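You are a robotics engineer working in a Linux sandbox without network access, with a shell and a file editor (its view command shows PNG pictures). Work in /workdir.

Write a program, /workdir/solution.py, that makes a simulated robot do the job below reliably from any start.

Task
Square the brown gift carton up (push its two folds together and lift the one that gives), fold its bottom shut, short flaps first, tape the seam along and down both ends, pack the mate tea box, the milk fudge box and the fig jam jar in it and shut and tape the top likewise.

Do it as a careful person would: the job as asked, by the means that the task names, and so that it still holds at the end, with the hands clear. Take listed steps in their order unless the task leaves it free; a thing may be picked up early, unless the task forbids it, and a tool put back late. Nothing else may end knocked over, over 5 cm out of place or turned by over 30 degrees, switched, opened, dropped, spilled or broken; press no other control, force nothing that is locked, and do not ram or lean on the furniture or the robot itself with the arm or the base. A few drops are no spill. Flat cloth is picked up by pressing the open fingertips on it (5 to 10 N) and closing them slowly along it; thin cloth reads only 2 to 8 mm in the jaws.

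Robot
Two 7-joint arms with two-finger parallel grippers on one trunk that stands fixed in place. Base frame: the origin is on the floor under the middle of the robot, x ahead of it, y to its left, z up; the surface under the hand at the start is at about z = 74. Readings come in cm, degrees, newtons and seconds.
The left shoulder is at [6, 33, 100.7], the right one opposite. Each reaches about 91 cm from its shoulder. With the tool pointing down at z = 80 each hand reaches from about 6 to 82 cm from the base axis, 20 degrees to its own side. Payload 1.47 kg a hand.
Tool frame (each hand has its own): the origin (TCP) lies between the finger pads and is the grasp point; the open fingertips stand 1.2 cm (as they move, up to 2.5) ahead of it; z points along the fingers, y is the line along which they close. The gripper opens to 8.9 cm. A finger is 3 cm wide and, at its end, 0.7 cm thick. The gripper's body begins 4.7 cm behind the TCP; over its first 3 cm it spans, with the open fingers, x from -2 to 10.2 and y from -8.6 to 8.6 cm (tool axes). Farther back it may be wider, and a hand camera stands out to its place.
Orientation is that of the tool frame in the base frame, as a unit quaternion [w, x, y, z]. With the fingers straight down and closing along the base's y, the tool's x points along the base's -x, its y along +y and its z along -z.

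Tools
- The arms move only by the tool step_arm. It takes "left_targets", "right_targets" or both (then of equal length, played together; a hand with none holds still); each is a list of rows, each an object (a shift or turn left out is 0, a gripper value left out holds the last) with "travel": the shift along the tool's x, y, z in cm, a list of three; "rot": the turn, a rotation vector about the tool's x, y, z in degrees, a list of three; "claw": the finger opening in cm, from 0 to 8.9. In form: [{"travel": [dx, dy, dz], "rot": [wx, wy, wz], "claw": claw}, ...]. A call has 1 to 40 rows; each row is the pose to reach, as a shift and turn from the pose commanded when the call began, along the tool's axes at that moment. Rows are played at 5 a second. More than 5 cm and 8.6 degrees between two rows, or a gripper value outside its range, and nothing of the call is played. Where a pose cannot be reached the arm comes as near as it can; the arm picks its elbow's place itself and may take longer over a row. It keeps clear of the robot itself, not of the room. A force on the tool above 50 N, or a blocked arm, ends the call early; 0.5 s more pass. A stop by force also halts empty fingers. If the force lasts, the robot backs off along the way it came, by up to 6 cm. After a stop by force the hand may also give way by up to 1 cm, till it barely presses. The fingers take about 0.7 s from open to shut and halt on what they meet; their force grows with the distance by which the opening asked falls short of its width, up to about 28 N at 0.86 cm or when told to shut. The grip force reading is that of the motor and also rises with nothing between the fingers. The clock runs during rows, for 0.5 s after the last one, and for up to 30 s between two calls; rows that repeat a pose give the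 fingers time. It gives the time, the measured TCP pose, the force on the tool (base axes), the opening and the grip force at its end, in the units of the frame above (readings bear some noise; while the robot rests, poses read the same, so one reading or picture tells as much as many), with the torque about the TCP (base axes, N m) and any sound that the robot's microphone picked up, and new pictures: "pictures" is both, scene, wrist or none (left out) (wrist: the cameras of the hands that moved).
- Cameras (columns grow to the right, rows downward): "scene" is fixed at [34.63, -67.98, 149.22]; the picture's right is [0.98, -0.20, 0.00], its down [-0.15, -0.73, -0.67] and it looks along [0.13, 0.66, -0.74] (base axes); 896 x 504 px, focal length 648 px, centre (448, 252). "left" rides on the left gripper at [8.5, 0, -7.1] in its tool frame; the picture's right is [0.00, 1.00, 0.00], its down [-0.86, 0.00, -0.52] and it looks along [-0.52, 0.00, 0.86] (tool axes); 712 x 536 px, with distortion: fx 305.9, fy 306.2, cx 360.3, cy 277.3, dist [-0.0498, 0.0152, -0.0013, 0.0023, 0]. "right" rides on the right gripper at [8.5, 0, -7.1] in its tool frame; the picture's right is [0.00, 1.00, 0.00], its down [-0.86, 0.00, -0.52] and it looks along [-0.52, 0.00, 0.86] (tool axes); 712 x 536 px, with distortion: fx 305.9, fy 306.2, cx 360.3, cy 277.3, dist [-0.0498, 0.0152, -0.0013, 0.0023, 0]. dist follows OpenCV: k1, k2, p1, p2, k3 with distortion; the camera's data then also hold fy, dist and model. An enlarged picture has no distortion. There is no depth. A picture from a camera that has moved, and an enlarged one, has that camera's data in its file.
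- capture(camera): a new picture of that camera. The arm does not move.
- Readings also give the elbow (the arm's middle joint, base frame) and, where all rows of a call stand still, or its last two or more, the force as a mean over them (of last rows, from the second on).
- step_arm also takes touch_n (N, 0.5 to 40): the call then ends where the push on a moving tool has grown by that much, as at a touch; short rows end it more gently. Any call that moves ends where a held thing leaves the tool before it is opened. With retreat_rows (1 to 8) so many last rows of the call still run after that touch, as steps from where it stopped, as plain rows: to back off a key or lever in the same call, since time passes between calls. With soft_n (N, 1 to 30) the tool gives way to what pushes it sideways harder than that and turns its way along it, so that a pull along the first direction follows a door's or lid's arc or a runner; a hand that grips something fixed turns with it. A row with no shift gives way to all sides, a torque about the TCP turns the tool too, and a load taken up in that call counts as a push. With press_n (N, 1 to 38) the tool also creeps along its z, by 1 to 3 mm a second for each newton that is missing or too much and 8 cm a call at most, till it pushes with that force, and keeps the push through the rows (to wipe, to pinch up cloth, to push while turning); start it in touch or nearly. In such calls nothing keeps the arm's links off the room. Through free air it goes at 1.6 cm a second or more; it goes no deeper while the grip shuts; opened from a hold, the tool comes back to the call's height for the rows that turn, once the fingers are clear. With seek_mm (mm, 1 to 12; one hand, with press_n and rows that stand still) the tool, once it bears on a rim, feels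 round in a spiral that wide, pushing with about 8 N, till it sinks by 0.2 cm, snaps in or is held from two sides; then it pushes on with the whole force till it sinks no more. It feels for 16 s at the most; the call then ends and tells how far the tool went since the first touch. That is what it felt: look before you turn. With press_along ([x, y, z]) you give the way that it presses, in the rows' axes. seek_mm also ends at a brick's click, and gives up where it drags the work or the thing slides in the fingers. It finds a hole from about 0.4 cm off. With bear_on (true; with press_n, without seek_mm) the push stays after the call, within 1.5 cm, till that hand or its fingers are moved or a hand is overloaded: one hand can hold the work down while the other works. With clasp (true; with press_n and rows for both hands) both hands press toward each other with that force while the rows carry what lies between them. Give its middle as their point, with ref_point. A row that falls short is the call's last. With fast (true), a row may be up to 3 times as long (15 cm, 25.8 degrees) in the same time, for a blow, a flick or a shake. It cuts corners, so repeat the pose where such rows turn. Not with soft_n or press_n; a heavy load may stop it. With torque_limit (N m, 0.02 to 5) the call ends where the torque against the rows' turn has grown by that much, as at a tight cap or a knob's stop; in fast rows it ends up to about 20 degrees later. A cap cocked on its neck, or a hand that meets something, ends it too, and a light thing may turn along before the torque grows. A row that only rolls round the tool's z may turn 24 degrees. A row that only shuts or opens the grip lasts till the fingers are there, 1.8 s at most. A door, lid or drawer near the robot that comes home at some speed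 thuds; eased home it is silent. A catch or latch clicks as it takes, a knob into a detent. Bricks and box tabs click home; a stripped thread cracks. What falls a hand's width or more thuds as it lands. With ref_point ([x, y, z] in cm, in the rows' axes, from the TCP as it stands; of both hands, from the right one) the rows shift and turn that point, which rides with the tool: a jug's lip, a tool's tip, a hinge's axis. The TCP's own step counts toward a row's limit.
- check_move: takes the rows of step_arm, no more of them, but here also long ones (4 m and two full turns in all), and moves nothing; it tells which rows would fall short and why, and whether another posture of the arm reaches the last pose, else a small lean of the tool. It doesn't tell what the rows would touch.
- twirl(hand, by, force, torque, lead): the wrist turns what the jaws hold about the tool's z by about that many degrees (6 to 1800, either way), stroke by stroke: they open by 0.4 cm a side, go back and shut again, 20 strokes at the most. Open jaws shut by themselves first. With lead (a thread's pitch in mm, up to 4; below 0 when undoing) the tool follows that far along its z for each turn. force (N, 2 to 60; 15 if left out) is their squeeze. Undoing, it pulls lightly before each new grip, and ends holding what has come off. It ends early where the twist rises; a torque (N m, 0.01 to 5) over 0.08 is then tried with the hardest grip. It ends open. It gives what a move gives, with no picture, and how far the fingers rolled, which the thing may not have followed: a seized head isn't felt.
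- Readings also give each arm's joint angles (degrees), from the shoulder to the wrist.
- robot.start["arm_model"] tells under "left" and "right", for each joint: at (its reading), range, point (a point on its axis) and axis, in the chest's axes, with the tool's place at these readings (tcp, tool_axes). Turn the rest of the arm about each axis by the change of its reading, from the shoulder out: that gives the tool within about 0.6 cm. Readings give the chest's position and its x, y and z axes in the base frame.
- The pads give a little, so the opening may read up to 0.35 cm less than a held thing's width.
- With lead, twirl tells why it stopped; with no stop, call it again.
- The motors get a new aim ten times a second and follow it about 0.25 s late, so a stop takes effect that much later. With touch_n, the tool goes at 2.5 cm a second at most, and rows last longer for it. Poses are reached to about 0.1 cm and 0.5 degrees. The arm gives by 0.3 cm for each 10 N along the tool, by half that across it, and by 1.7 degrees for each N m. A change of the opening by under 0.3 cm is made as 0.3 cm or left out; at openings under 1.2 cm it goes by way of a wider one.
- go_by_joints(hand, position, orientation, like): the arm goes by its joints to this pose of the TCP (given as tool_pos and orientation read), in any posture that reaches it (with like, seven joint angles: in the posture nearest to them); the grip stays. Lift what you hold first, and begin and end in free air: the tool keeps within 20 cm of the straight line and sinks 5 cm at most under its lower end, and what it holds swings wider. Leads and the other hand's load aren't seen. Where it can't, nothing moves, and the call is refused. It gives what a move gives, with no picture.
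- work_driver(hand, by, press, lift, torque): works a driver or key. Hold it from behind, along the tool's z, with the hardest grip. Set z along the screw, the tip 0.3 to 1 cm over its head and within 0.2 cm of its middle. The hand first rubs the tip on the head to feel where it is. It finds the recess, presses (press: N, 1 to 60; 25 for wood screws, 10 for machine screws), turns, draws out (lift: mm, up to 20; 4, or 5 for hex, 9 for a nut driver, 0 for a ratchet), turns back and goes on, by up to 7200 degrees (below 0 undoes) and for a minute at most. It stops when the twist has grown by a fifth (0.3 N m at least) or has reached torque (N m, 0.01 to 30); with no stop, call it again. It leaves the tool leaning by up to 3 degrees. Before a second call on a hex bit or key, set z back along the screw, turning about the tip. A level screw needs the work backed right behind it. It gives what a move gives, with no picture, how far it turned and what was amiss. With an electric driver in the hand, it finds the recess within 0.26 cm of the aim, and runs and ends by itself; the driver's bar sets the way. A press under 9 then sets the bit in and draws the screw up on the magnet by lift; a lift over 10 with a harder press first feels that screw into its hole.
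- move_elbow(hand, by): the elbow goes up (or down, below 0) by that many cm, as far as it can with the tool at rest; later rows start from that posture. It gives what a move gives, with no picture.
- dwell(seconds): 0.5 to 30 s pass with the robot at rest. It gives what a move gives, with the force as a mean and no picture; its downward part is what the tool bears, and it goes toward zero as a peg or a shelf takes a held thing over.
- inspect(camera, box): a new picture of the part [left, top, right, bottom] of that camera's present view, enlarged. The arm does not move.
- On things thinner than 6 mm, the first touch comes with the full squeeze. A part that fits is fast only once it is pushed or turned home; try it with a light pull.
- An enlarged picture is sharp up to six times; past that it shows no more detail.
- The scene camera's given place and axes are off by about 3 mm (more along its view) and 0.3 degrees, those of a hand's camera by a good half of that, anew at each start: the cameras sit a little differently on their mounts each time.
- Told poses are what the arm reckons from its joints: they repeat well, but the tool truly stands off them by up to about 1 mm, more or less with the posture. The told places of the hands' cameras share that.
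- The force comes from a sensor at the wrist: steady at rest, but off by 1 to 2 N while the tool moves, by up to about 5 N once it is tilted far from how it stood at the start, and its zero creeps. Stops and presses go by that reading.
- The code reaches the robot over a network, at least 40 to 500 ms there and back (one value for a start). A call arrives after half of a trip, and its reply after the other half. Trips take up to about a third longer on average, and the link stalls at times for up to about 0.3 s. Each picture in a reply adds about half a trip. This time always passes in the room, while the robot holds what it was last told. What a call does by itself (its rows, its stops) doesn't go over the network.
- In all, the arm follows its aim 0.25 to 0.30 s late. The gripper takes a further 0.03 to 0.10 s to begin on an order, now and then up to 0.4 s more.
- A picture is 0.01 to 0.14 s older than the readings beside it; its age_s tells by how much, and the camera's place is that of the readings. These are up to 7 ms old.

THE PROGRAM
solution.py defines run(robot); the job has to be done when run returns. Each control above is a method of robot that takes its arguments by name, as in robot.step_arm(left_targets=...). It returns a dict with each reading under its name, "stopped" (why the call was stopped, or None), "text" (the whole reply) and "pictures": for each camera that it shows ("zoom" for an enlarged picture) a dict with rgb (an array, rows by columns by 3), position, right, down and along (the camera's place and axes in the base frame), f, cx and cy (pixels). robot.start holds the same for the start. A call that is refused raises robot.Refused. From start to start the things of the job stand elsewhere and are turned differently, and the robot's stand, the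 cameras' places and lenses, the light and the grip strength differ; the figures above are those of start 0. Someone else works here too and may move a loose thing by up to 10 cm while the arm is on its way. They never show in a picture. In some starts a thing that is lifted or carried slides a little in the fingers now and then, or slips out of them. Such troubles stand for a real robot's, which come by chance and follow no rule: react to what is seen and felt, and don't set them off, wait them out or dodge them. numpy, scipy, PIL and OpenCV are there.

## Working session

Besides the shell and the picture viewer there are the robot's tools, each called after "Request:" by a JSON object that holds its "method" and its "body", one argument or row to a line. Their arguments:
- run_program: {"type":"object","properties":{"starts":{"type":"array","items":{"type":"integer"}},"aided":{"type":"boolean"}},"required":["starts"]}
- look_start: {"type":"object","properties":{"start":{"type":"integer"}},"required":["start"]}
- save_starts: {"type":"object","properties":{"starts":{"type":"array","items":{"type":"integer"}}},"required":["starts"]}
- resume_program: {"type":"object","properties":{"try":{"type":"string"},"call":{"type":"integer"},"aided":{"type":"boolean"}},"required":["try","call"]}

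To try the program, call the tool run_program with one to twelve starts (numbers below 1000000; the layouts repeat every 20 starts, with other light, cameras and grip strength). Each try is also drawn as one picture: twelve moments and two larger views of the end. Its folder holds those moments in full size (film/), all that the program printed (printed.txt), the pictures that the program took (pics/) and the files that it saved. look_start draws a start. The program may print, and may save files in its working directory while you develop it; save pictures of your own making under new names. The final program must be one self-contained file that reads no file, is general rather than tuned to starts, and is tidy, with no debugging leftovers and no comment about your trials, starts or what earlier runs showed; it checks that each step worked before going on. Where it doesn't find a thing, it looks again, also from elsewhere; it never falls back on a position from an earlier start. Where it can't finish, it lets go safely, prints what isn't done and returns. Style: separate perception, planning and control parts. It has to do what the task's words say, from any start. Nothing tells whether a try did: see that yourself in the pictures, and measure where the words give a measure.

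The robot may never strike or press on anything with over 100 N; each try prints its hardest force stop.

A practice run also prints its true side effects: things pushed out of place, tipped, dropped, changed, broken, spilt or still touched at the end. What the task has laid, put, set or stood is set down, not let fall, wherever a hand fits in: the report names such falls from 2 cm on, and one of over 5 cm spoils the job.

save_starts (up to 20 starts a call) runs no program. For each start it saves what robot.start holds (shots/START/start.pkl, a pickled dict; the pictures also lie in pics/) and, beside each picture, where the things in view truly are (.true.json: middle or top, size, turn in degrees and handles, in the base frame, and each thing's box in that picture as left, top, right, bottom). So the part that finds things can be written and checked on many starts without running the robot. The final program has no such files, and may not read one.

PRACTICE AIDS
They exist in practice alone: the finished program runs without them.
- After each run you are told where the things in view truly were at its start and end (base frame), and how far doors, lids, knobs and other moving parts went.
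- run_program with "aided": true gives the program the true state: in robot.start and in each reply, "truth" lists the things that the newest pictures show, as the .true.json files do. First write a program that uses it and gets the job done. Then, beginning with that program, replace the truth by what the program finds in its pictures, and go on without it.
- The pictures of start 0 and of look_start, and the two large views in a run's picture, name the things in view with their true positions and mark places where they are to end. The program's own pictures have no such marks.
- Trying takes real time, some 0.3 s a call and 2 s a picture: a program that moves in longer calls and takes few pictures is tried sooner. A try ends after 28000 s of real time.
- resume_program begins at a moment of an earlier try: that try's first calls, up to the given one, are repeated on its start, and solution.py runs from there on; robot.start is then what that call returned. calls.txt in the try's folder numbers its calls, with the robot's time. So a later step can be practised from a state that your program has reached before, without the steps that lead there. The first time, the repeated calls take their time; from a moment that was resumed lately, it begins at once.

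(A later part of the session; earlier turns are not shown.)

```bash
cd /workdir && ls dev && cat mk.sh && cat dev/base.py
```

```text
base.py
e1.py
e10.py
e2.py
e3.py
e4.py
e5.py
e6.py
e7.py
e8.py
e9.py
kin.py
steps.py
t1.py
t2.py
t3.py
t4.py
view.py
cd /workdir; cat dev/base.py dev/kin.py dev/steps.py dev/$1.py > solution.py; python3 -m py_compile solution.py
import numpy as np, cv2, json, pickle
from scipy.spatial.transform import Rotation as Rot
np.set_printoptions(precision=2, suppress=True, linewidth=150)
def unit(v):
    v=np.asarray(v,float); return v/np.linalg.norm(v)
def q2R(q): return Rot.from_quat([q[1],q[2],q[3],q[0]]).as_matrix()
def R2q(R):
    q=Rot.from_matrix(R).as_quat(); return [float(q[3]),float(q[0]),float(q[1]),float(q[2])]
def frame(z,y=None,x=None):
    z=unit(z)
    if y is not None:
        y=np.asarray(y,float); y=unit(y-z*(y@z)); x=np.cross(y,z)
    else:
        x=np.asarray(x,float); x=unit(x-z*(x@z)); y=np.cross(z,x)
    return np.column_stack([x,y,z])
def rot(axis,deg): return Rot.from_rotvec(unit(axis)*np.radians(deg)).as_matrix()
DOWN=frame([0,0,-1],y=[0,1,0])
class Bot:
    def __init__(s,robot):
        s.r=robot; s.last=robot.start; s.n=0
        s.p={};s.R={}
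        for h in('left','right'): s.sync(h)
    def sync(s,h):
        s.p[h]=np.array(s.last[h+'_tool_pos'],float); s.R[h]=q2R(s.last[h+'_orientation'])
    def move(s,left=None,right=None,step=4.0,turn=8.0,hold=0,**kw):
        """each: list of (p,R,claw) waypoints"""
        W={h:w for h,w in(('left',left),('right',right)) if w is not None}
        for h in W:
            if isinstance(W[h],tuple): W[h]=[W[h]]
        n=max(len(w) for w in W.values())
        cur={h:(s.p[h],s.R[h]) for h in W}; rows={h:[] for h in W}
        for i in range(n):
            k=1; T={}
            for h,w in W.items():
                p,R,c=w[min(i,len(w)-1)]
                p=cur[h][0] if p is None else np.asarray(p,float); R=cur[h][1] if R is None else R
                rv=Rot.from_matrix(cur[h][1].T@R).as_rotvec(); T[h]=(p,R,c,rv)
                k=max(k,int(np.ceil(np.linalg.norm(p-cur[h][0])/step)),int(np.ceil(np.degrees(np.linalg.norm(rv))/turn)))
            for h,(p,R,c,rv) in T.items():
                for j in range(1,k+1):
                    rows[h].append((cur[h][0]+(p-cur[h][0])*j/k,cur[h][1]@Rot.from_rotvec(rv*j/k).as_matrix(),c))
                cur[h]=(p,R)
        for h in W: rows[h]+= [rows[h][-1]]*hold
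        N=len(next(iter(rows.values())))
        pics=kw.pop('pictures',None)
        for a in range(0,N,40):
            A={}
            for h in W:
                L=[]
                for p,R,c in rows[h][a:a+40]:
                    d={'travel':(s.R[h].T@(p-s.p[h])).tolist(),'rot':np.degrees(Rot.from_matrix(s.R[h].T@R).as_rotvec()).tolist()}
                    if c is not None: d['claw']=float(c)
                    L.append(d)
                A[h+'_targets']=L
            if pics and a+40>=N: A['pictures']=pics
            s.last=s.r.step_arm(**A,**kw)
            bad=s.last['stopped']
            for h in W:
                path=[(s.p[h],s.R[h],None)]+rows[h][a:a+40]
                s.p[h],s.R[h],_=path[-1]
                mp=np.array(s.last[h+'_tool_pos']); mR=q2R(s.last[h+'_orientation']); F=np.linalg.norm(s.last[h+'_contact_force'])
                e=np.linalg.norm(s.p[h]-mp); ea=np.degrees(Rot.from_matrix(s.R[h].T@mR).magnitude())
                if bad or 'press_n' in kw or 'soft_n' in kw or e>0.6+0.12*F or ea>2+0.3*F:
                    if not(isinstance(bad,str) and 'as much as was asked' in bad): print('  !',h,'stopped',str(bad)[:200],'err %.2f %.1f'%(e,ea),[l for l in s.last['text'].split('\n') if l.split(':')[0] not in s.last][:3],s.last[h+'_joint angles'])
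                    s.sync(h); bad=True
            if bad: break
        return s.last
    def q(s,h): return np.radians(s.last[h+'_joint angles'])
    def joints(s,h,p,R,like=None):
        kw={} if like is None else {'like':np.degrees(like).tolist()}
        s.last=s.r.go_by_joints(hand=h,position=[float(x) for x in p],orientation=R2q(R),**kw); s.sync(h)
        print('  joints',h,s.last[h+'_joint angles'],s.last['stopped'],'err %.2f'%np.linalg.norm(s.p[h]-p))
    def say(s,tag=''):
        L=s.last
        print(tag,'t=%.1f'%L['time'],*['%s p%s F%s g%.2f/%.0f'%(h[0].upper(),np.array(L[h+'_tool_pos']),np.array(L[h+'_contact_force']),L[h+'_finger_gap'],L[h+'_finger_force']) for h in('left','right')])
    def cam_pose(s,target,dist,along,right):
        """tool pose whose camera looks at target"""
        a=unit(along); r=np.asarray(right,float); r=unit(r-a*(r@a)); d=np.cross(a,r)
        C=np.column_stack([[0,1,0],unit([-.856,0,-.517]),unit([-.517,0,.856])])
        R=np.column_stack([r,d,a])@C.T
        return np.asarray(target)-a*dist-R@np.array([8.5,0,-7.1]),R
def truth(rep): return {t['name'].replace('brown gift carton','c').strip():t for t in (rep.get('truth') or [])} if not isinstance(rep.get('truth'),dict) else {t['name'].replace('brown gift carton','c').strip():t for t in rep['truth']['things']}
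Z=np.array([0,0,1.])
def angles(rep):
    T=truth(rep); o=[]
    for n,k in (('right wall','RW'),('back wall','BW'),('left wall','LW'),('left bottom flap','lb'),('right bottom flap','rb'),('front bottom flap','fb'),('back bottom flap','bb'),('left top flap','lt'),('right top flap','rt'),('front top flap','ft'),('back top flap','bt')):
        if 'c '+n in T: o.append('%s%.0f'%(k,T['c '+n]['now']))
    c=T.get('c')
    return ' '.join(o)+(' | %s y%s t%s'%(c['centre'],c['yaw'],c['tilt']) if c else '')
def tip(gap): return 1.2+1.3*np.sqrt(max(0,1-(gap/8.9)**2))
_log=open('log.txt','w')
def print(*a):
    _log.write(' '.join(str(x) for x in a)+'\n'); _log.flush()
```

```bash
cd /workdir && cat dev/kin.py && cat dev/steps.py
```

```text
MODEL={'arm_model': {'left': {'at': [34.63, -28.21, -15.73, 122.04, -7.38, 85.31, -158.67], 'range': [[-175.0, 175.0], [-116.0, 118.0], [-175.0, 175.0], [-3.0, 181.0], [-175.0, 175.0], [-95.0, 178.0], [-175.0, 175.0]], 'point': [[6.0, 33.0, 0.0], [6.0, 33.0, 0.0], [-5.39, 40.87, 25.82], [-0.92, 39.51, 28.21], [31.83, 27.81, 33.07], [31.83, 27.81, 33.07], [38.91, 25.05, 23.37]], 'axis': [[0.0, 0.0, -1.0], [0.5683, 0.8228, 0.0], [0.3889, -0.2686, -0.8812], [0.3504, 0.9278, -0.1282], [-0.9286, 0.362, 0.0818], [0.3632, 0.9317, -0.0002], [0.0001, 0.0001, 1.0]], 'slides': [False, False, False, False, False, False, False], 'tcp': [38.91, 25.05, 8.39], 'tool_axes': [[-1.0, -0.0006, 0.0001], [-0.0006, 1.0, -0.0002], [-0.0001, -0.0001, -1.0]]}, 'right': {'at': [59.58, -24.57, -21.45, 119.23, -8.81, 83.87, -139.25], 'range': [[-175.0, 175.0], [-116.0, 118.0], [-175.0, 175.0], [-3.0, 181.0], [-175.0, 175.0], [-95.0, 178.0], [-175.0, 175.0]], 'point': [[6.0, -33.0, 0.0], [6.0, -33.0, 0.0], [-0.17, -43.51, 26.65], [3.74, -40.65, 28.68], [30.89, -18.73, 32.65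], [30.89, -18.73, 32.65], [36.64, -13.76, 22.96]], 'axis': [[0.0, 0.0, 1.0], [-0.8624, 0.5063, 0.0], [-0.2105, -0.3586, 0.9094], [-0.6342, 0.7581, 0.1521], [0.752, 0.6505, -0.1063], [-0.6542, 0.7563, -0.0002], [0.0005, 0.0001, -1.0]], 'slides': [False, False, False, False, False, False, False], 'tcp': [36.65, -13.76, 7.98], 'tool_axes': [[-1.0, -0.0018, -0.0005], [-0.0018, 1.0, 0.0001], [0.0005, 0.0001, -1.0]]}}, 'chest position': [0.01, 0.01, 100.7]}
class Kin:
    """batched kinematics of one arm"""
    def __init__(s,start,h):
        start=start if 'arm_model' in start else MODEL; m=start['arm_model'][h]; s.h=h
        s.at=np.radians(m['at']); s.lim=np.radians(m['range'])
        o=np.array(start['chest position'])
        s.pt=np.array(m['point'])+o; s.ax=np.array([unit(a) for a in m['axis']])
        s.tcp=np.array(m['tcp'])+o
        U,_,V=np.linalg.svd(np.array(m['tool_axes']).T); s.R0=U@V
        s.K=np.array([[[0,-a[2],a[1]],[a[2],0,-a[0]],[-a[1],a[0],0]] for a in s.ax])
    def fk(s,q):
        n=len(q); R=np.tile(np.eye(3),(n,1,1)); t=np.zeros((n,3)); P=[];A=[]
        for i in range(7):
            P.append(R@s.pt[i]+t); A.append(R@s.ax[i])
            d=(q[:,i]-s.at[i])[:,None,None]
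            R=R@(np.eye(3)+np.sin(d)*s.K[i]+(1-np.cos(d))*(s.K[i]@s.K[i]))
            t=P[-1]-R@s.pt[i]
        return R@s.tcp+t,R@s.R0,np.stack(P,1),np.stack(A,1)
    def ik(s,p,R,q,n=40):
        q=np.array(q,float)
        for it in range(n+1):
            pp,RR,P,A=s.fk(q)
            e=np.hstack([(p-pp)/30,Rot.from_matrix(R@RR.transpose(0,2,1)).as_rotvec()])
            err=30*np.linalg.norm(e,axis=1)
            if it==n or err.max()<0.02: break
            J=np.concatenate([np.cross(A,pp[:,None]-P)/30,A],2)
            dq=(J@np.linalg.solve(J.transpose(0,2,1)@J+5e-4*np.eye(6),e[...,None]))[...,0]
            q=np.clip(q+dq*np.minimum(1,0.4/(1e-9+np.abs(dq).max(1)))[:,None],s.lim[:,0],s.lim[:,1])
        return q,err,P,A
    def margin(s,q): return np.degrees(np.minimum(q-s.lim[:,0],s.lim[:,1]-q).min(1))
    def seeds(s,n=300):
        g=np.random.default_rng(1)
        lo=np.radians([-60,-70,-170,20,-170,-80,-170]); hi=np.radians([170,100,170,170,170,170,170])
        return g.uniform(lo,hi,(n,7))
    def follow(s,path,q0=None):
        q,err,P,A=s.ik(*path[0],s.seeds() if q0 is None else q0,60)
        q=q[err<0.1]
        if not len(q): return None
        Q=[];E=[];low=[];sv=[]
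        for p,R in path:
            q,err,P,A=s.ik(p,R,q,8); Q.append(q);E.append(err); low.append(P[:,2:6,2].min(1)-74)
            J=np.concatenate([np.cross(A,p-P)/30,A],2); sv.append(np.linalg.svd(J,compute_uv=False)[:,-1])
        Q=np.array(Q)
        return dict(Q=Q,err=np.max(E,0),margin=np.min([s.margin(q) for q in Q],0),low=np.min(low,0),sv=np.min(sv,0))
X=np.array([1.,0,0]);Y=np.array([0,1.,0])
def posture(b,h,path,w=0.08):
    K=Kin(b.r.start,h); q0=b.q(h)
    r=K.follow(path,np.vstack([q0[None],K.seeds()]))
    d=np.degrees(np.abs(r['Q'][0]-q0))@np.array([1,1,1,1,.5,.5,.2])
    sc=np.minimum(r['margin'],25)+np.minimum(r['low'],16)*2+100*np.minimum(r['sv'],.25)-100*(r['err']>.2)-w*d+np.minimum(np.degrees(r['Q'][:,:,5].min(0))+15,0)
    i=np.argmax(sc); print('  plan',h,'m%.0f low%.0f sv%.2f e%.1f'%(r['margin'][i],r['low'][i],r['sv'][i],r['err'][i]),np.degrees(r['Q'][0,i]).round(),np.degrees(r['Q'][-1,i]).round())
    return r['Q'][0,i]
def cosd(a): return np.cos(np.radians(a))
def sind(a): return np.sin(np.radians(a))
def square(b,c,u,seq):
    v=np.cross(Z,u)
    FL=c-12*u; FR=c+29.2*u
    R0=frame(-Z,x=-v)
    pl=FL-1.6*u+Z*2.58
    pr=FR+1.9*u+Z*2.62
    b.move(left=[(pl+15*Z,R0,0),(pl+1*Z,R0,0)],right=[(pr+15*Z,R0,0),(pr+1*Z,R0,0)])
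    b.move(left=[(pl,None,None)],right=[(pr,None,None)],step=0.5)
    for i in range(12):
        F=(np.dot(b.last['right_contact_force'],u)-np.dot(b.last['left_contact_force'],u))/2
        if F>17: break
        d=np.clip((20-F)*0.035,0.15,0.5); pl=pl+d*u; pr=pr-d*u
        b.move(left=(pl,None,None),right=(pr,None,None),step=0.25,hold=1)
    b.say('sq')
    pl=pl-0.045*F*u; pr=pr+0.045*F*u
    def pose(th,ex,tmax):
        tm=max(th,tmax); t9=min(tm,90)
        tl=np.clip((t9-40)*0.9,0,62); s=0.8*17*(1-cosd(t9))
        RL=rot(v,-tl)@R0
        d=np.interp(t9,[45,85],[0,2.0])
        tipL=pl-2.5*Z+(ex+s)*u+Z*0.7*sind(tl)+d*(cosd(t9)/sind(t9)*u+Z)+u*0.7*(1-cosd(tl))
        if tm>90: tipL=tipL+(-u*0.4+Z*.45)*min(tm-90,40)
        off=np.interp(th,[2,10,80,110],[0.6,0.68,0.7,0.8]) if th>=tmax else 0.5
        q=pr+(17*(cosd(th)-1)+s)*u+(17*sind(th)-off)*Z-ex*u
        return (tipL-2.5*RL[:,2],RL,None),(q,R0,None)
    prev=2; tmax=0
    EX=lambda t:np.interp(t,[2,20,35,60],[0.045*F,0.045*F,.25,.1]) if tmax<60 else 0.1
    for th,wait in seq:
        L=[pose(x,EX(x),tmax) for x in np.linspace(prev,th,2+int(abs(th-prev)/4))[1:]]; prev=th; tmax=max(tmax,th)
        r=b.move(left=[l[0] for l in L],right=[l[1] for l in L],step=2,hold=2,pictures='both'); b.say(th); print('   ',angles(r))
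        if wait: b.r.dwell(seconds=wait); print('   waited',angles(b.r.capture(camera='scene')))
        if th==20 and truth(r)['c right wall']['now']<5: return r
    return r
def clasp_pose(c,e,sg,up,beta,out=0,g=8.9):
    z=-sg*e*cosd(beta)-up*sind(beta); R=frame(z,x=up)
    corner=c+sg*(12.15+out)*e
    return corner-tip(g)*z-R[:,0]*1.5*np.clip(beta/8,-1,1),R,g
def flip1(b,c,e):
    """c: middle of the lying tube"""
    HS=(('left',1),('right',-1))
    def poses(psi,out=0,dz=0):
        Rc=rot(e,psi); h=8.7*abs(cosd(psi))+13.5*abs(sind(psi))+dz
        cc=np.r_[c[:2],74+h]
        return {h_:clasp_pose(cc,e,sg,rot(e,psi-45)@Z,28,out) for h_,sg in HS}
    for h,sg in HS:
        p,R,g=poses(0,3)[h]
        path=[(p+18*Z,R),(p+9*Z,R)]+[poses(s)[h][:2] for s in range(0,91,9)]
        b.joints(h,p+18*Z,R,posture(b,h,path))
    P=poses(0,3); b.move(**P); P=poses(0,.6); b.move(**P,pictures='both'); b.say('near')
    out=.6
    for i in range(12):
        F=(np.dot(b.last['left_contact_force'],e)-np.dot(b.last['right_contact_force'],e))/2
        if F>6: break
        out-=0.15; b.move(**poses(0,out),hold=1); b.say('clasp %.2f'%out)
    prev=0
    for psi,dz in((0,1.5),(45,1.5),(90,1.5),(90,0.2),(90,-0.1)):
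        L=[poses(s,out,dz) for s in np.linspace(prev,psi,10)]; prev=psi
        r=b.move(left=[l['left'] for l in L],right=[l['right'] for l in L],hold=1,pictures='scene'); b.say(psi); print('   ',angles(r),r['left_joint angles'],r['right_joint angles'])
    b.move(**poses(90,1.5,-0.1),step=.4)
    P=poses(90,5,-0.1); b.move(**P)
    r=b.move(**{h:(P[h][0]+18*Z,None,None) for h in P},pictures='both'); print(angles(r))
def standing(rep):
    T=truth(rep); t=T['c inside']; a=np.radians(t['yaw']); e=-np.array([np.cos(a),np.sin(a),0])
    if e[1]<0: e=-e
    return np.r_[t['top'][:2],74.],e
def on_flap(hinge,inw,phi,r,R,gap=0.0):
    """closed fingertip resting on the outer face of a flap"""
    d=inw*sind(phi)+Z*cosd(phi); n=-inw*cosd(phi)+Z*sind(phi)
    corners=np.array([[x,y,z] for x in(-1.5,1.5) for y,z in((-.7,2.5),(.7,2.5),(-1.3,1.5),(1.3,1.5))])@R.T
    tipc=2.5*R[:,2]
    return hinge+r*d-tipc+n*(0.2+gap-((corners-tipc)@n).min()),R,0
def look(b,tag=''):
    T=[]
    for cam in('scene','left','right'):
        T+=b.r.capture(camera=cam)['truth']
        if cam!='scene' and sum('flap' in n for n in {t['name'] for t in T})>=6: break
    print('   ',tag,angles({'truth':T})); return {'truth':T}
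def short_flaps(b,c,e,zc,seq,r=6.3):
    HS=(('left',1),('right',-1)); f=np.cross(e,Z)
    def poses(phi):
        o={}
        for h,sg in HS:
            t=np.interp(phi,[0,90],[55,35]); R=frame(-Z*cosd(t)-sg*e*sind(t),x=-sg*e)
            o[h]=on_flap(c+sg*12.15*e+(zc-.4)*Z,-sg*e,phi,r,R)
        return o
    P=poses(-25); b.move(**{h:[(P[h][0]+8*Z,P[h][1],0),P[h]] for h in P}); prev=-25
    for phi,wait in seq:
        L=[poses(x) for x in np.linspace(prev,phi,2+int(abs(phi-prev)/8))[1:]]; prev=phi
        rr=b.move(left=[l['left'] for l in L],right=[l['right'] for l in L],hold=2+wait,touch_n=14,pictures='wrist'); b.say(phi); print('   ',angles(rr))
        if rr['stopped']: print('STOP'); break
    b.move(**{h:(b.p[h]+14*Z+sg*4*e,None,None) for h,sg in HS}); look(b)
GAM=45
GT=np.column_stack([[cosd(GAM),0,sind(GAM)],[0,-1,0],[sind(GAM),0,-cosd(GAM)]])
GP=np.array([-19.3,3.3,0.6])
def gun_tool(roller,G,claw=None): return roller+G@GP,G@GT,claw
def gun_frame(m,lean):
    """m: drawing direction (level); lean forward in degrees"""
    a=-Z*cosd(lean)-m*sind(lean); bb=-m*cosd(lean)+Z*sind(lean)
    return np.column_stack([a,bb,np.cross(a,bb)])
def say2(b,tag,h='right'):
    L=b.last; extra=[l for l in L['text'].split('\n') if l.split(':')[0] not in L and 'joints allow' not in l]
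    print(tag,'t%.1f'%L['time'],'F',np.array(L[h+'_contact_force']),'M',np.array(L[h+'_moment']),'g%.2f/%.0f'%(L[h+'_finger_gap'],L[h+'_finger_force']),extra or '',{k:v for k,v in L.items() if 'sound' in k} or '')
def pick_gun(b,centre,yaw,use):
    G=rot(Z,yaw); roller=np.r_[centre[:2],76.9]+G@[14.1,-5,0]
    p,R,_=gun_tool(roller,G)
    roll=[(p+np.array([0,5,35])*(k/10)+(1-k/10)*15*Z,R@rot(Z,-18*k)) for k in range(11)]
    b.joints('right',p+15*Z,R,posture(b,'right',[(p+15*Z,R),(p+7*Z,R),(p,R),(p+7*Z,R)]+roll+use))
    b.move(right=[(p+4*Z,R,5)]); b.move(right=[(p,R,5)],touch_n=5,step=1,pictures='wrist'); say2(b,'at')
    b.move(right=(p,R,0),hold=5); say2(b,'grip')
    b.move(right=(p+3*Z,R,0),step=.7,hold=4,pictures='wrist'); say2(b,'lift'); print(truth(b.last).get('red tape gun'))
    b.move(right=[(p+15*Z,R,0)]+[(a,c,0) for a,c in roll],step=2,turn=6,hold=3,pictures='both'); say2(b,'rolled'); print(truth(b.last).get('red tape gun'),b.last['right_joint angles'])
    return roller,G
def low_tip(R):
    """offset from the TCP to the middle of the closed fingertip's lowest edge"""
    return 2.5*R[:,2]+0.7*R[:,1]*(-1 if R[2,1]>0 else 1)
def long_flaps(b,c,e,zc,hold_s=9.5):
    f=np.cross(e,Z); top=c+zc*Z
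    def st(tag,**kw):
        r=b.move(pictures='both',**kw); b.say(tag); print('   ',angles(r),(r['stopped'] or '')[:40]); return r
    RH=frame(-Z*cosd(25)-f*sind(25),x=-f); pH=top-1.5*f+(0.63-0.22-0.35)*Z-1.2*RH[:,2]
    RL=frame(-Z*cosd(35)-e*sind(35),x=-f); RR=frame(-Z*cosd(30)+e*sind(30),x=-f)
    def edge(sg,s,R): return lambda phi,dz=-.45,df=0:(top+s*e+sg*f*(8.7-8.45*sind(phi)+df)+Z*(8.45*cosd(phi)+.18*sind(phi)+dz)-low_tip(R),R,0)
    near=edge(-1,hold_s,RL); far=edge(1,-5,RR)
    arc=lambda fn,a,z:[fn(x) for x in np.linspace(a,z,2+int(abs(z-a)/6))[1:]]
    p=near(0,6)[0]; b.joints('left',p+4*e,RL,posture(b,'left',[(p+4*e,RL)]+[near(x)[:2] for x in(0,30,60,90)]))
    b.joints('right',pH+13*Z,RH,posture(b,'right',[(pH+13*Z,RH),(pH,RH),(pH+13*Z,RH),far(0,5)[:2]]+[far(x)[:2] for x in(0,30,60,90)]))
    b.move(right=(pH+5*Z,RH,8.9),left=near(0,1))
    st('shorts',right=(pH,RH,8.9),step=1,hold=2,touch_n=20)
    st('edge',left=near(0),step=.3,hold=2)
    st('near15',left=arc(near,0,15),hold=2)
    r=st('near42',left=arc(near,15,42),hold=2)
    if truth(r)['c front bottom flap']['now']<25: return
    st('out',right=[(pH+2*Z+1*f,RH,8.9),(pH+12*Z+3*f,RH,8.9)],step=1.5)
    st('near90',left=arc(near,42,90),hold=2,touch_n=20)
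    face=lambda phi,dz=-.4:(top+hold_s*e-f*(8.7-7.2*sind(phi)+.18*cosd(phi)+1.5)+Z*(7.2*cosd(phi)+.18*sind(phi)+dz)-low_tip(RL),RL,0)
    b.move(left=near(90),hold=8)
    st('up',left=arc(near,90,45)+[near(45,.6),face(45,1.5)])
    st('again',left=[face(45,0)]+arc(face,45,90),hold=2)
    b.move(right=[far(0,5),far(0,1)])
    st('edge',right=far(0),step=.3,hold=2)
    st('far42',right=arc(far,0,42),hold=2)
    st('far90',right=arc(far,42,90),hold=2,touch_n=20)
    st('swap',left=[face(90,1.5),near(90,1.5,-.25),near(90,-.45,-.25)],step=.7,hold=2)
    st('held',right=[(b.p['right']+3*Z,RR,0),(b.p['right']+12*Z-12*e,RR,0)],step=1.5,hold=2)
```

```bash
cd /workdir && cat dev/e9.py && echo ------- && cat dev/e10.py && echo ------ && cat dev/e8.py && cat dev/view.py && cat mont.py && cat dev/t3.py dev/t4.py
```

```text
def run(robot):
    b=Bot(robot)
    e=unit([.342,.94,0]); top=np.array([46.55,-15.55,92.83]); f=np.cross(e,Z)
    b.move(left=(b.p['left']-.5*Z,None,None),hold=2); b.say('hold')
    W=lambda s,z,l:gun_tool(top+s*e+z*Z,gun_frame(e,l))
    use=[W(*x)[:2] for x in[(-20,8,-20),(-18,-5,-20),(-13.5,-5,-20),(-13.5,0,-20),(-10,1.2,-10),(-5,1.2,0),(0,1.2,0),(5,1.2,10)]]
    G=rot(Z,10); roller=np.r_[47.9,-48.6,76.9]+G@[14.1,-5,0]
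    p,R,_=gun_tool(roller,G)
    b.joints('right',p+15*Z,R,posture(b,'right',[(p+15*Z,R),(p+7*Z,R),(p,R)]))
    b.move(right=[(p+4*Z,R,5),(p,R,5)],step=2); b.move(right=(p,R,0),hold=5); say2(b,'grip')
    b.move(right=(p+30*Z,R,0),step=2,hold=2); say2(b,'lift')
    b.joints('right',*use[0],posture(b,'right',use))
    def st(tag,pts,**kw):
        r=b.move(right=[W(*x) for x in pts],pictures='both',**kw); say2(b,tag); print('    ',angles(r),np.array(r['left_contact_force']),(b.p['right']-(b.R['right']@GT.T)@GP-top)@np.array([e,f,Z]).T); return r
    st('near',[(-18,-5,-20),(-14.6,-5,-20)],step=2,hold=3)
    st('touch',[(-13.3,-5,-20)],step=.2,hold=2)
    st('press',[(-12.9,-5,-20)],step=.2,hold=5)
    st('up',[(-12.9,-2.5,-20)],step=.3)
    st('up',[(-12.9,-0.2,-20)],step=.3)
    st('edge',[(-12.2-.9*cosd(a),-.1+.95*sind(a),-20) for a in(20,45,70,90)],step=.3)
    st('top',[(-8,.85,-10)],step=.5,turn=3)
    st('top',[(-2,.85,0)],step=.5,turn=3)
-------
def run(robot):
    b=Bot(robot)
    e=unit([.342,.94,0]); top=np.array([46.6,-15.5,92.83]); f=np.cross(e,Z)
    W=lambda s,z,l,df=0:gun_tool(top+s*e+z*Z+df*f,gun_frame(e,l))
    def st(tag,pts,**kw):
        r=b.move(right=[W(*x) for x in pts],**kw); print(tag,(np.array(r['right_contact_force'])@np.array([e,f,Z]).T),'%.2f'%(np.array(r['right_moment'])@f),(np.array(r['right_tool_pos'])-(q2R(r['right_orientation'])@GT.T)@GP-top)@np.array([e,f,Z]).T); return r
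    def shot():
        b.move(right=[W(-24,12,-20,-6),W(-30,2,-30,-12)],step=3,hold=2); robot.inspect(camera='scene',box=[360,160,600,420]); b.move(right=[W(-24,8,-20,-6)],step=3)
    st('near',[(-17,-7.5,0),(-14.2,-7.5,0)],step=2,hold=2)
    st('wall',[(-12.6,-7.5,0)],step=.3,hold=1); st('wall',[(-12.6,-3.6,0)],step=.3,hold=1)
    st('off',[(-18,-3.6,0)]); shot()
    st('near',[(-17,-.8,-30),(-14.2,-.8,-30)],step=2,hold=2)
    st('wall',[(-12.8,-.8,-30)],step=.3,hold=1); st('wall',[(-12.8,-2.6,-30)],step=.3,hold=1)
    st('off',[(-18,-2.6,-30)]); shot()
    st('over',[(-7,5,0),(-7,1.5,0)],step=2,hold=2)
    st('down',[(-7,1.05,0)],step=.3,hold=1)
    st('back',[(-10,1.05,0)],step=.4,hold=1)
    st('up',[(-10,5,0)])
    st('over',[(4,5,0),(4,1.5,0)],step=2,hold=2)
    st('down',[(4,1.05,0)],step=.3,hold=3)
    st('up',[(4,5,0)]); shot()
------
def run(robot):
    b=Bot(robot)
    c,e=standing(robot.start); zc=18.65; r=6.3
    HS=(('left',1),('right',-1))
    def poses(phi):
        o={}
        for h,sg in HS:
            t=np.interp(phi,[0,90,120,150],[55,35,35,25]); R=frame(-Z*cosd(t)-sg*e*sind(t),x=-sg*e)
            o[h]=on_flap(c+sg*12.15*e+(zc-.4)*Z,-sg*e,phi,r,R)
        return o
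    P=poses(-25); b.move(**{h:[(P[h][0]+8*Z,P[h][1],0),P[h]] for h in P}); prev=-25
    for phi,wait in [(103,0),(30,0),(103,5),(30,0),(103,30),(30,0),(103,0),(30,0),(103,0),(30,0),(103,0),(30,0)]:
        L=[poses(x) for x in np.linspace(prev,phi,2+int(abs(phi-prev)/8))[1:]]; prev=phi
        rr=b.move(left=[l['left'] for l in L],right=[l['right'] for l in L],hold=2,pictures='wrist'); b.say(phi); print('   ',angles(rr))
        if wait: b.last=robot.dwell(seconds=wait); b.say('waited')
import numpy as np, cv2, json
def load(path):
    c=json.load(open(path+'.json')); im=cv2.imread(path+'.png')
    for k in('position','right','down','along'): c[k]=np.array(c[k],float)
    c['im']=im; return c
def KD(c): return np.array([[c['f'],0,c['cx']],[0,c.get('fy',c['f']),c['cy']],[0,0,1]]),np.array(c.get('dist',[0]*5),float)
def proj(c,P):
    P=np.asarray(P,float).reshape(-1,3); R=np.array([c['right'],c['down'],c['along']]); K,D=KD(c)
    return cv2.projectPoints((P-c['position'])@R.T,np.zeros(3),np.zeros(3),K,D)[0][:,0]
def ortho(c,o,e1,e2,r1,r2,s=20,grid=True):
    a=np.arange(r1[0],r1[1],1/s); b=np.arange(r2[0],r2[1],1/s)
    A,B=np.meshgrid(a,b); P=np.asarray(o)+A[...,None]*e1+B[...,None]*e2
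    uv=proj(c,P).reshape(*A.shape,2).astype(np.float32)
    im=cv2.remap(c['im'],uv[...,0],uv[...,1],cv2.INTER_CUBIC)
    if grid:
        ov=im.copy()
        for x in range(int(np.ceil(r1[0])),int(r1[1])+1):
            X=int(round((x-r1[0])*s)); cv2.line(ov,(X,0),(X,im.shape[0]),(255,255,0) if x%5 else (0,0,255),1)
        for y in range(int(np.ceil(r2[0])),int(r2[1])+1):
            Y=int(round((y-r2[0])*s)); cv2.line(ov,(0,Y),(im.shape[1],Y),(255,255,0) if y%5 else (0,0,255),1)
        im=cv2.addWeighted(im,.7,ov,.3,0)
        for x in range(int(np.ceil(r1[0]/5))*5,int(r1[1])+1,5): cv2.putText(im,str(x),(int((x-r1[0])*s)+2,12),0,.45,(0,0,255),1)
        for y in range(int(np.ceil(r2[0]/5))*5,int(r2[1])+1,5): cv2.putText(im,str(y),(2,int((y-r2[0])*s)-2),0,.45,(0,0,255),1)
    return im
def ray(c,uv):
    K,D=KD(c); x=cv2.undistortPoints(np.array([[uv]],float),K,D)[0,0]
    d=c['right']*x[0]+c['down']*x[1]+c['along']; return d/np.linalg.norm(d)
def tri(obs):
    A=np.zeros((3,3));b=np.zeros(3)
    for c,uv in obs:
        d=ray(c,uv); M=np.eye(3)-np.outer(d,d); A+=M;b+=M@c['position']
    p=np.linalg.solve(A,b); return p,[float(np.linalg.norm(proj(c,p)[0]-uv)) for c,uv in obs]
import sys,glob
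from PIL import Image,ImageDraw
# usage: mont.py run cols scale crop(l,t,r,b or -) names...
run=sys.argv[1]; d=sorted(glob.glob('/workdir/runs/*'))[-1] if run=='-' else glob.glob('/workdir/runs/%03d_*'%int(run))[0]
cols=int(sys.argv[2]); sc=float(sys.argv[3]); crop=None if sys.argv[4]=='-' else tuple(map(int,sys.argv[4].split(',')))
fs=[]
for n in sys.argv[5:]: fs+=sorted(glob.glob(d+'/'+(n if '/' in n else 'pics/'+n)+'*.png')+glob.glob(d+'/'+n+'*.jpg'))
ims=[]
for f in fs:
    im=Image.open(f).convert('RGB')
    if crop: im=im.crop(crop)
    im=im.resize((int(im.width*sc),int(im.height*sc)),Image.LANCZOS); ImageDraw.Draw(im).text((3,3),f.split('/')[-1],fill=(255,0,255)); ims.append(im)
w=max(i.width for i in ims);h=max(i.height for i in ims)
W=Image.new('RGB',(w*min(cols,len(ims)),h*((len(ims)+cols-1)//cols)))
for i,im in enumerate(ims): W.paste(im,(i%cols*w,i//cols*h))
W.save('/workdir/v/a.png'); print(W.size,len(ims))
import os; os.chdir('/tmp')
exec(open('/workdir/dev/base.py').read().split("_log=")[0]); exec(open('/workdir/dev/kin.py').read()); exec(open('/workdir/dev/steps.py').read())
K=Kin(MODEL,'right')
def gt(GAM): return np.column_stack([[cosd(GAM),0,sind(GAM)],[0,-1,0],[sind(GAM),0,-cosd(GAM)]])
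for GAM in(45,60):
 for xc in(35,50):
  for yaw in(0,20):
   for top in(92.7,84.2):
    e=rot(Z,-yaw)@Y; c=np.array([xc,-16,top]); path=[]
    for s,z,l in[(-13.6,-5,-30),(-13.6,-2,-25),(-13.6,0,-20),(-12,1.2,-10),(-8,1.2,0),(-4,1.2,10),(0,1.2,20),(4,1.2,30),(8,1.2,40),(12,1.2,50),(13.6,0,60),(13.6,-5,65)]:
        G=gun_frame(e,l); path.append((c+s*e+z*Z+G@GP,G@gt(GAM)))
    r=K.follow(path)
    sc=np.minimum(r['margin'],25)+np.minimum(r['low'],16)*2+100*np.minimum(r['sv'],.25)-100*(r['err']>.2)+np.minimum(np.degrees(r['Q'][:,:,5].min(0))+15,0)
    i=np.argmax(sc); print(GAM,xc,yaw,top,'m%.0f low%.0f sv%.2f e%.1f'%(r['margin'][i],r['low'][i],r['sv'][i],r['err'][i]),np.degrees(r['Q'][0,i]).round(),np.degrees(r['Q'][-1,i]).round())
import os; os.chdir('/tmp')
exec(open('/workdir/dev/base.py').read().split("_log=")[0]); exec(open('/workdir/dev/kin.py').read()); exec(open('/workdir/dev/steps.py').read())
for h in('left','right'):
    K=Kin(MODEL,h); p,R,P,A=K.fk(np.radians([[0,0,0,90,0,0,0.]])); print(h,p,R[0][:,2],R[0][:,0]); print(np.hstack([P[0],A[0]])); print(np.degrees(K.lim).T)
```

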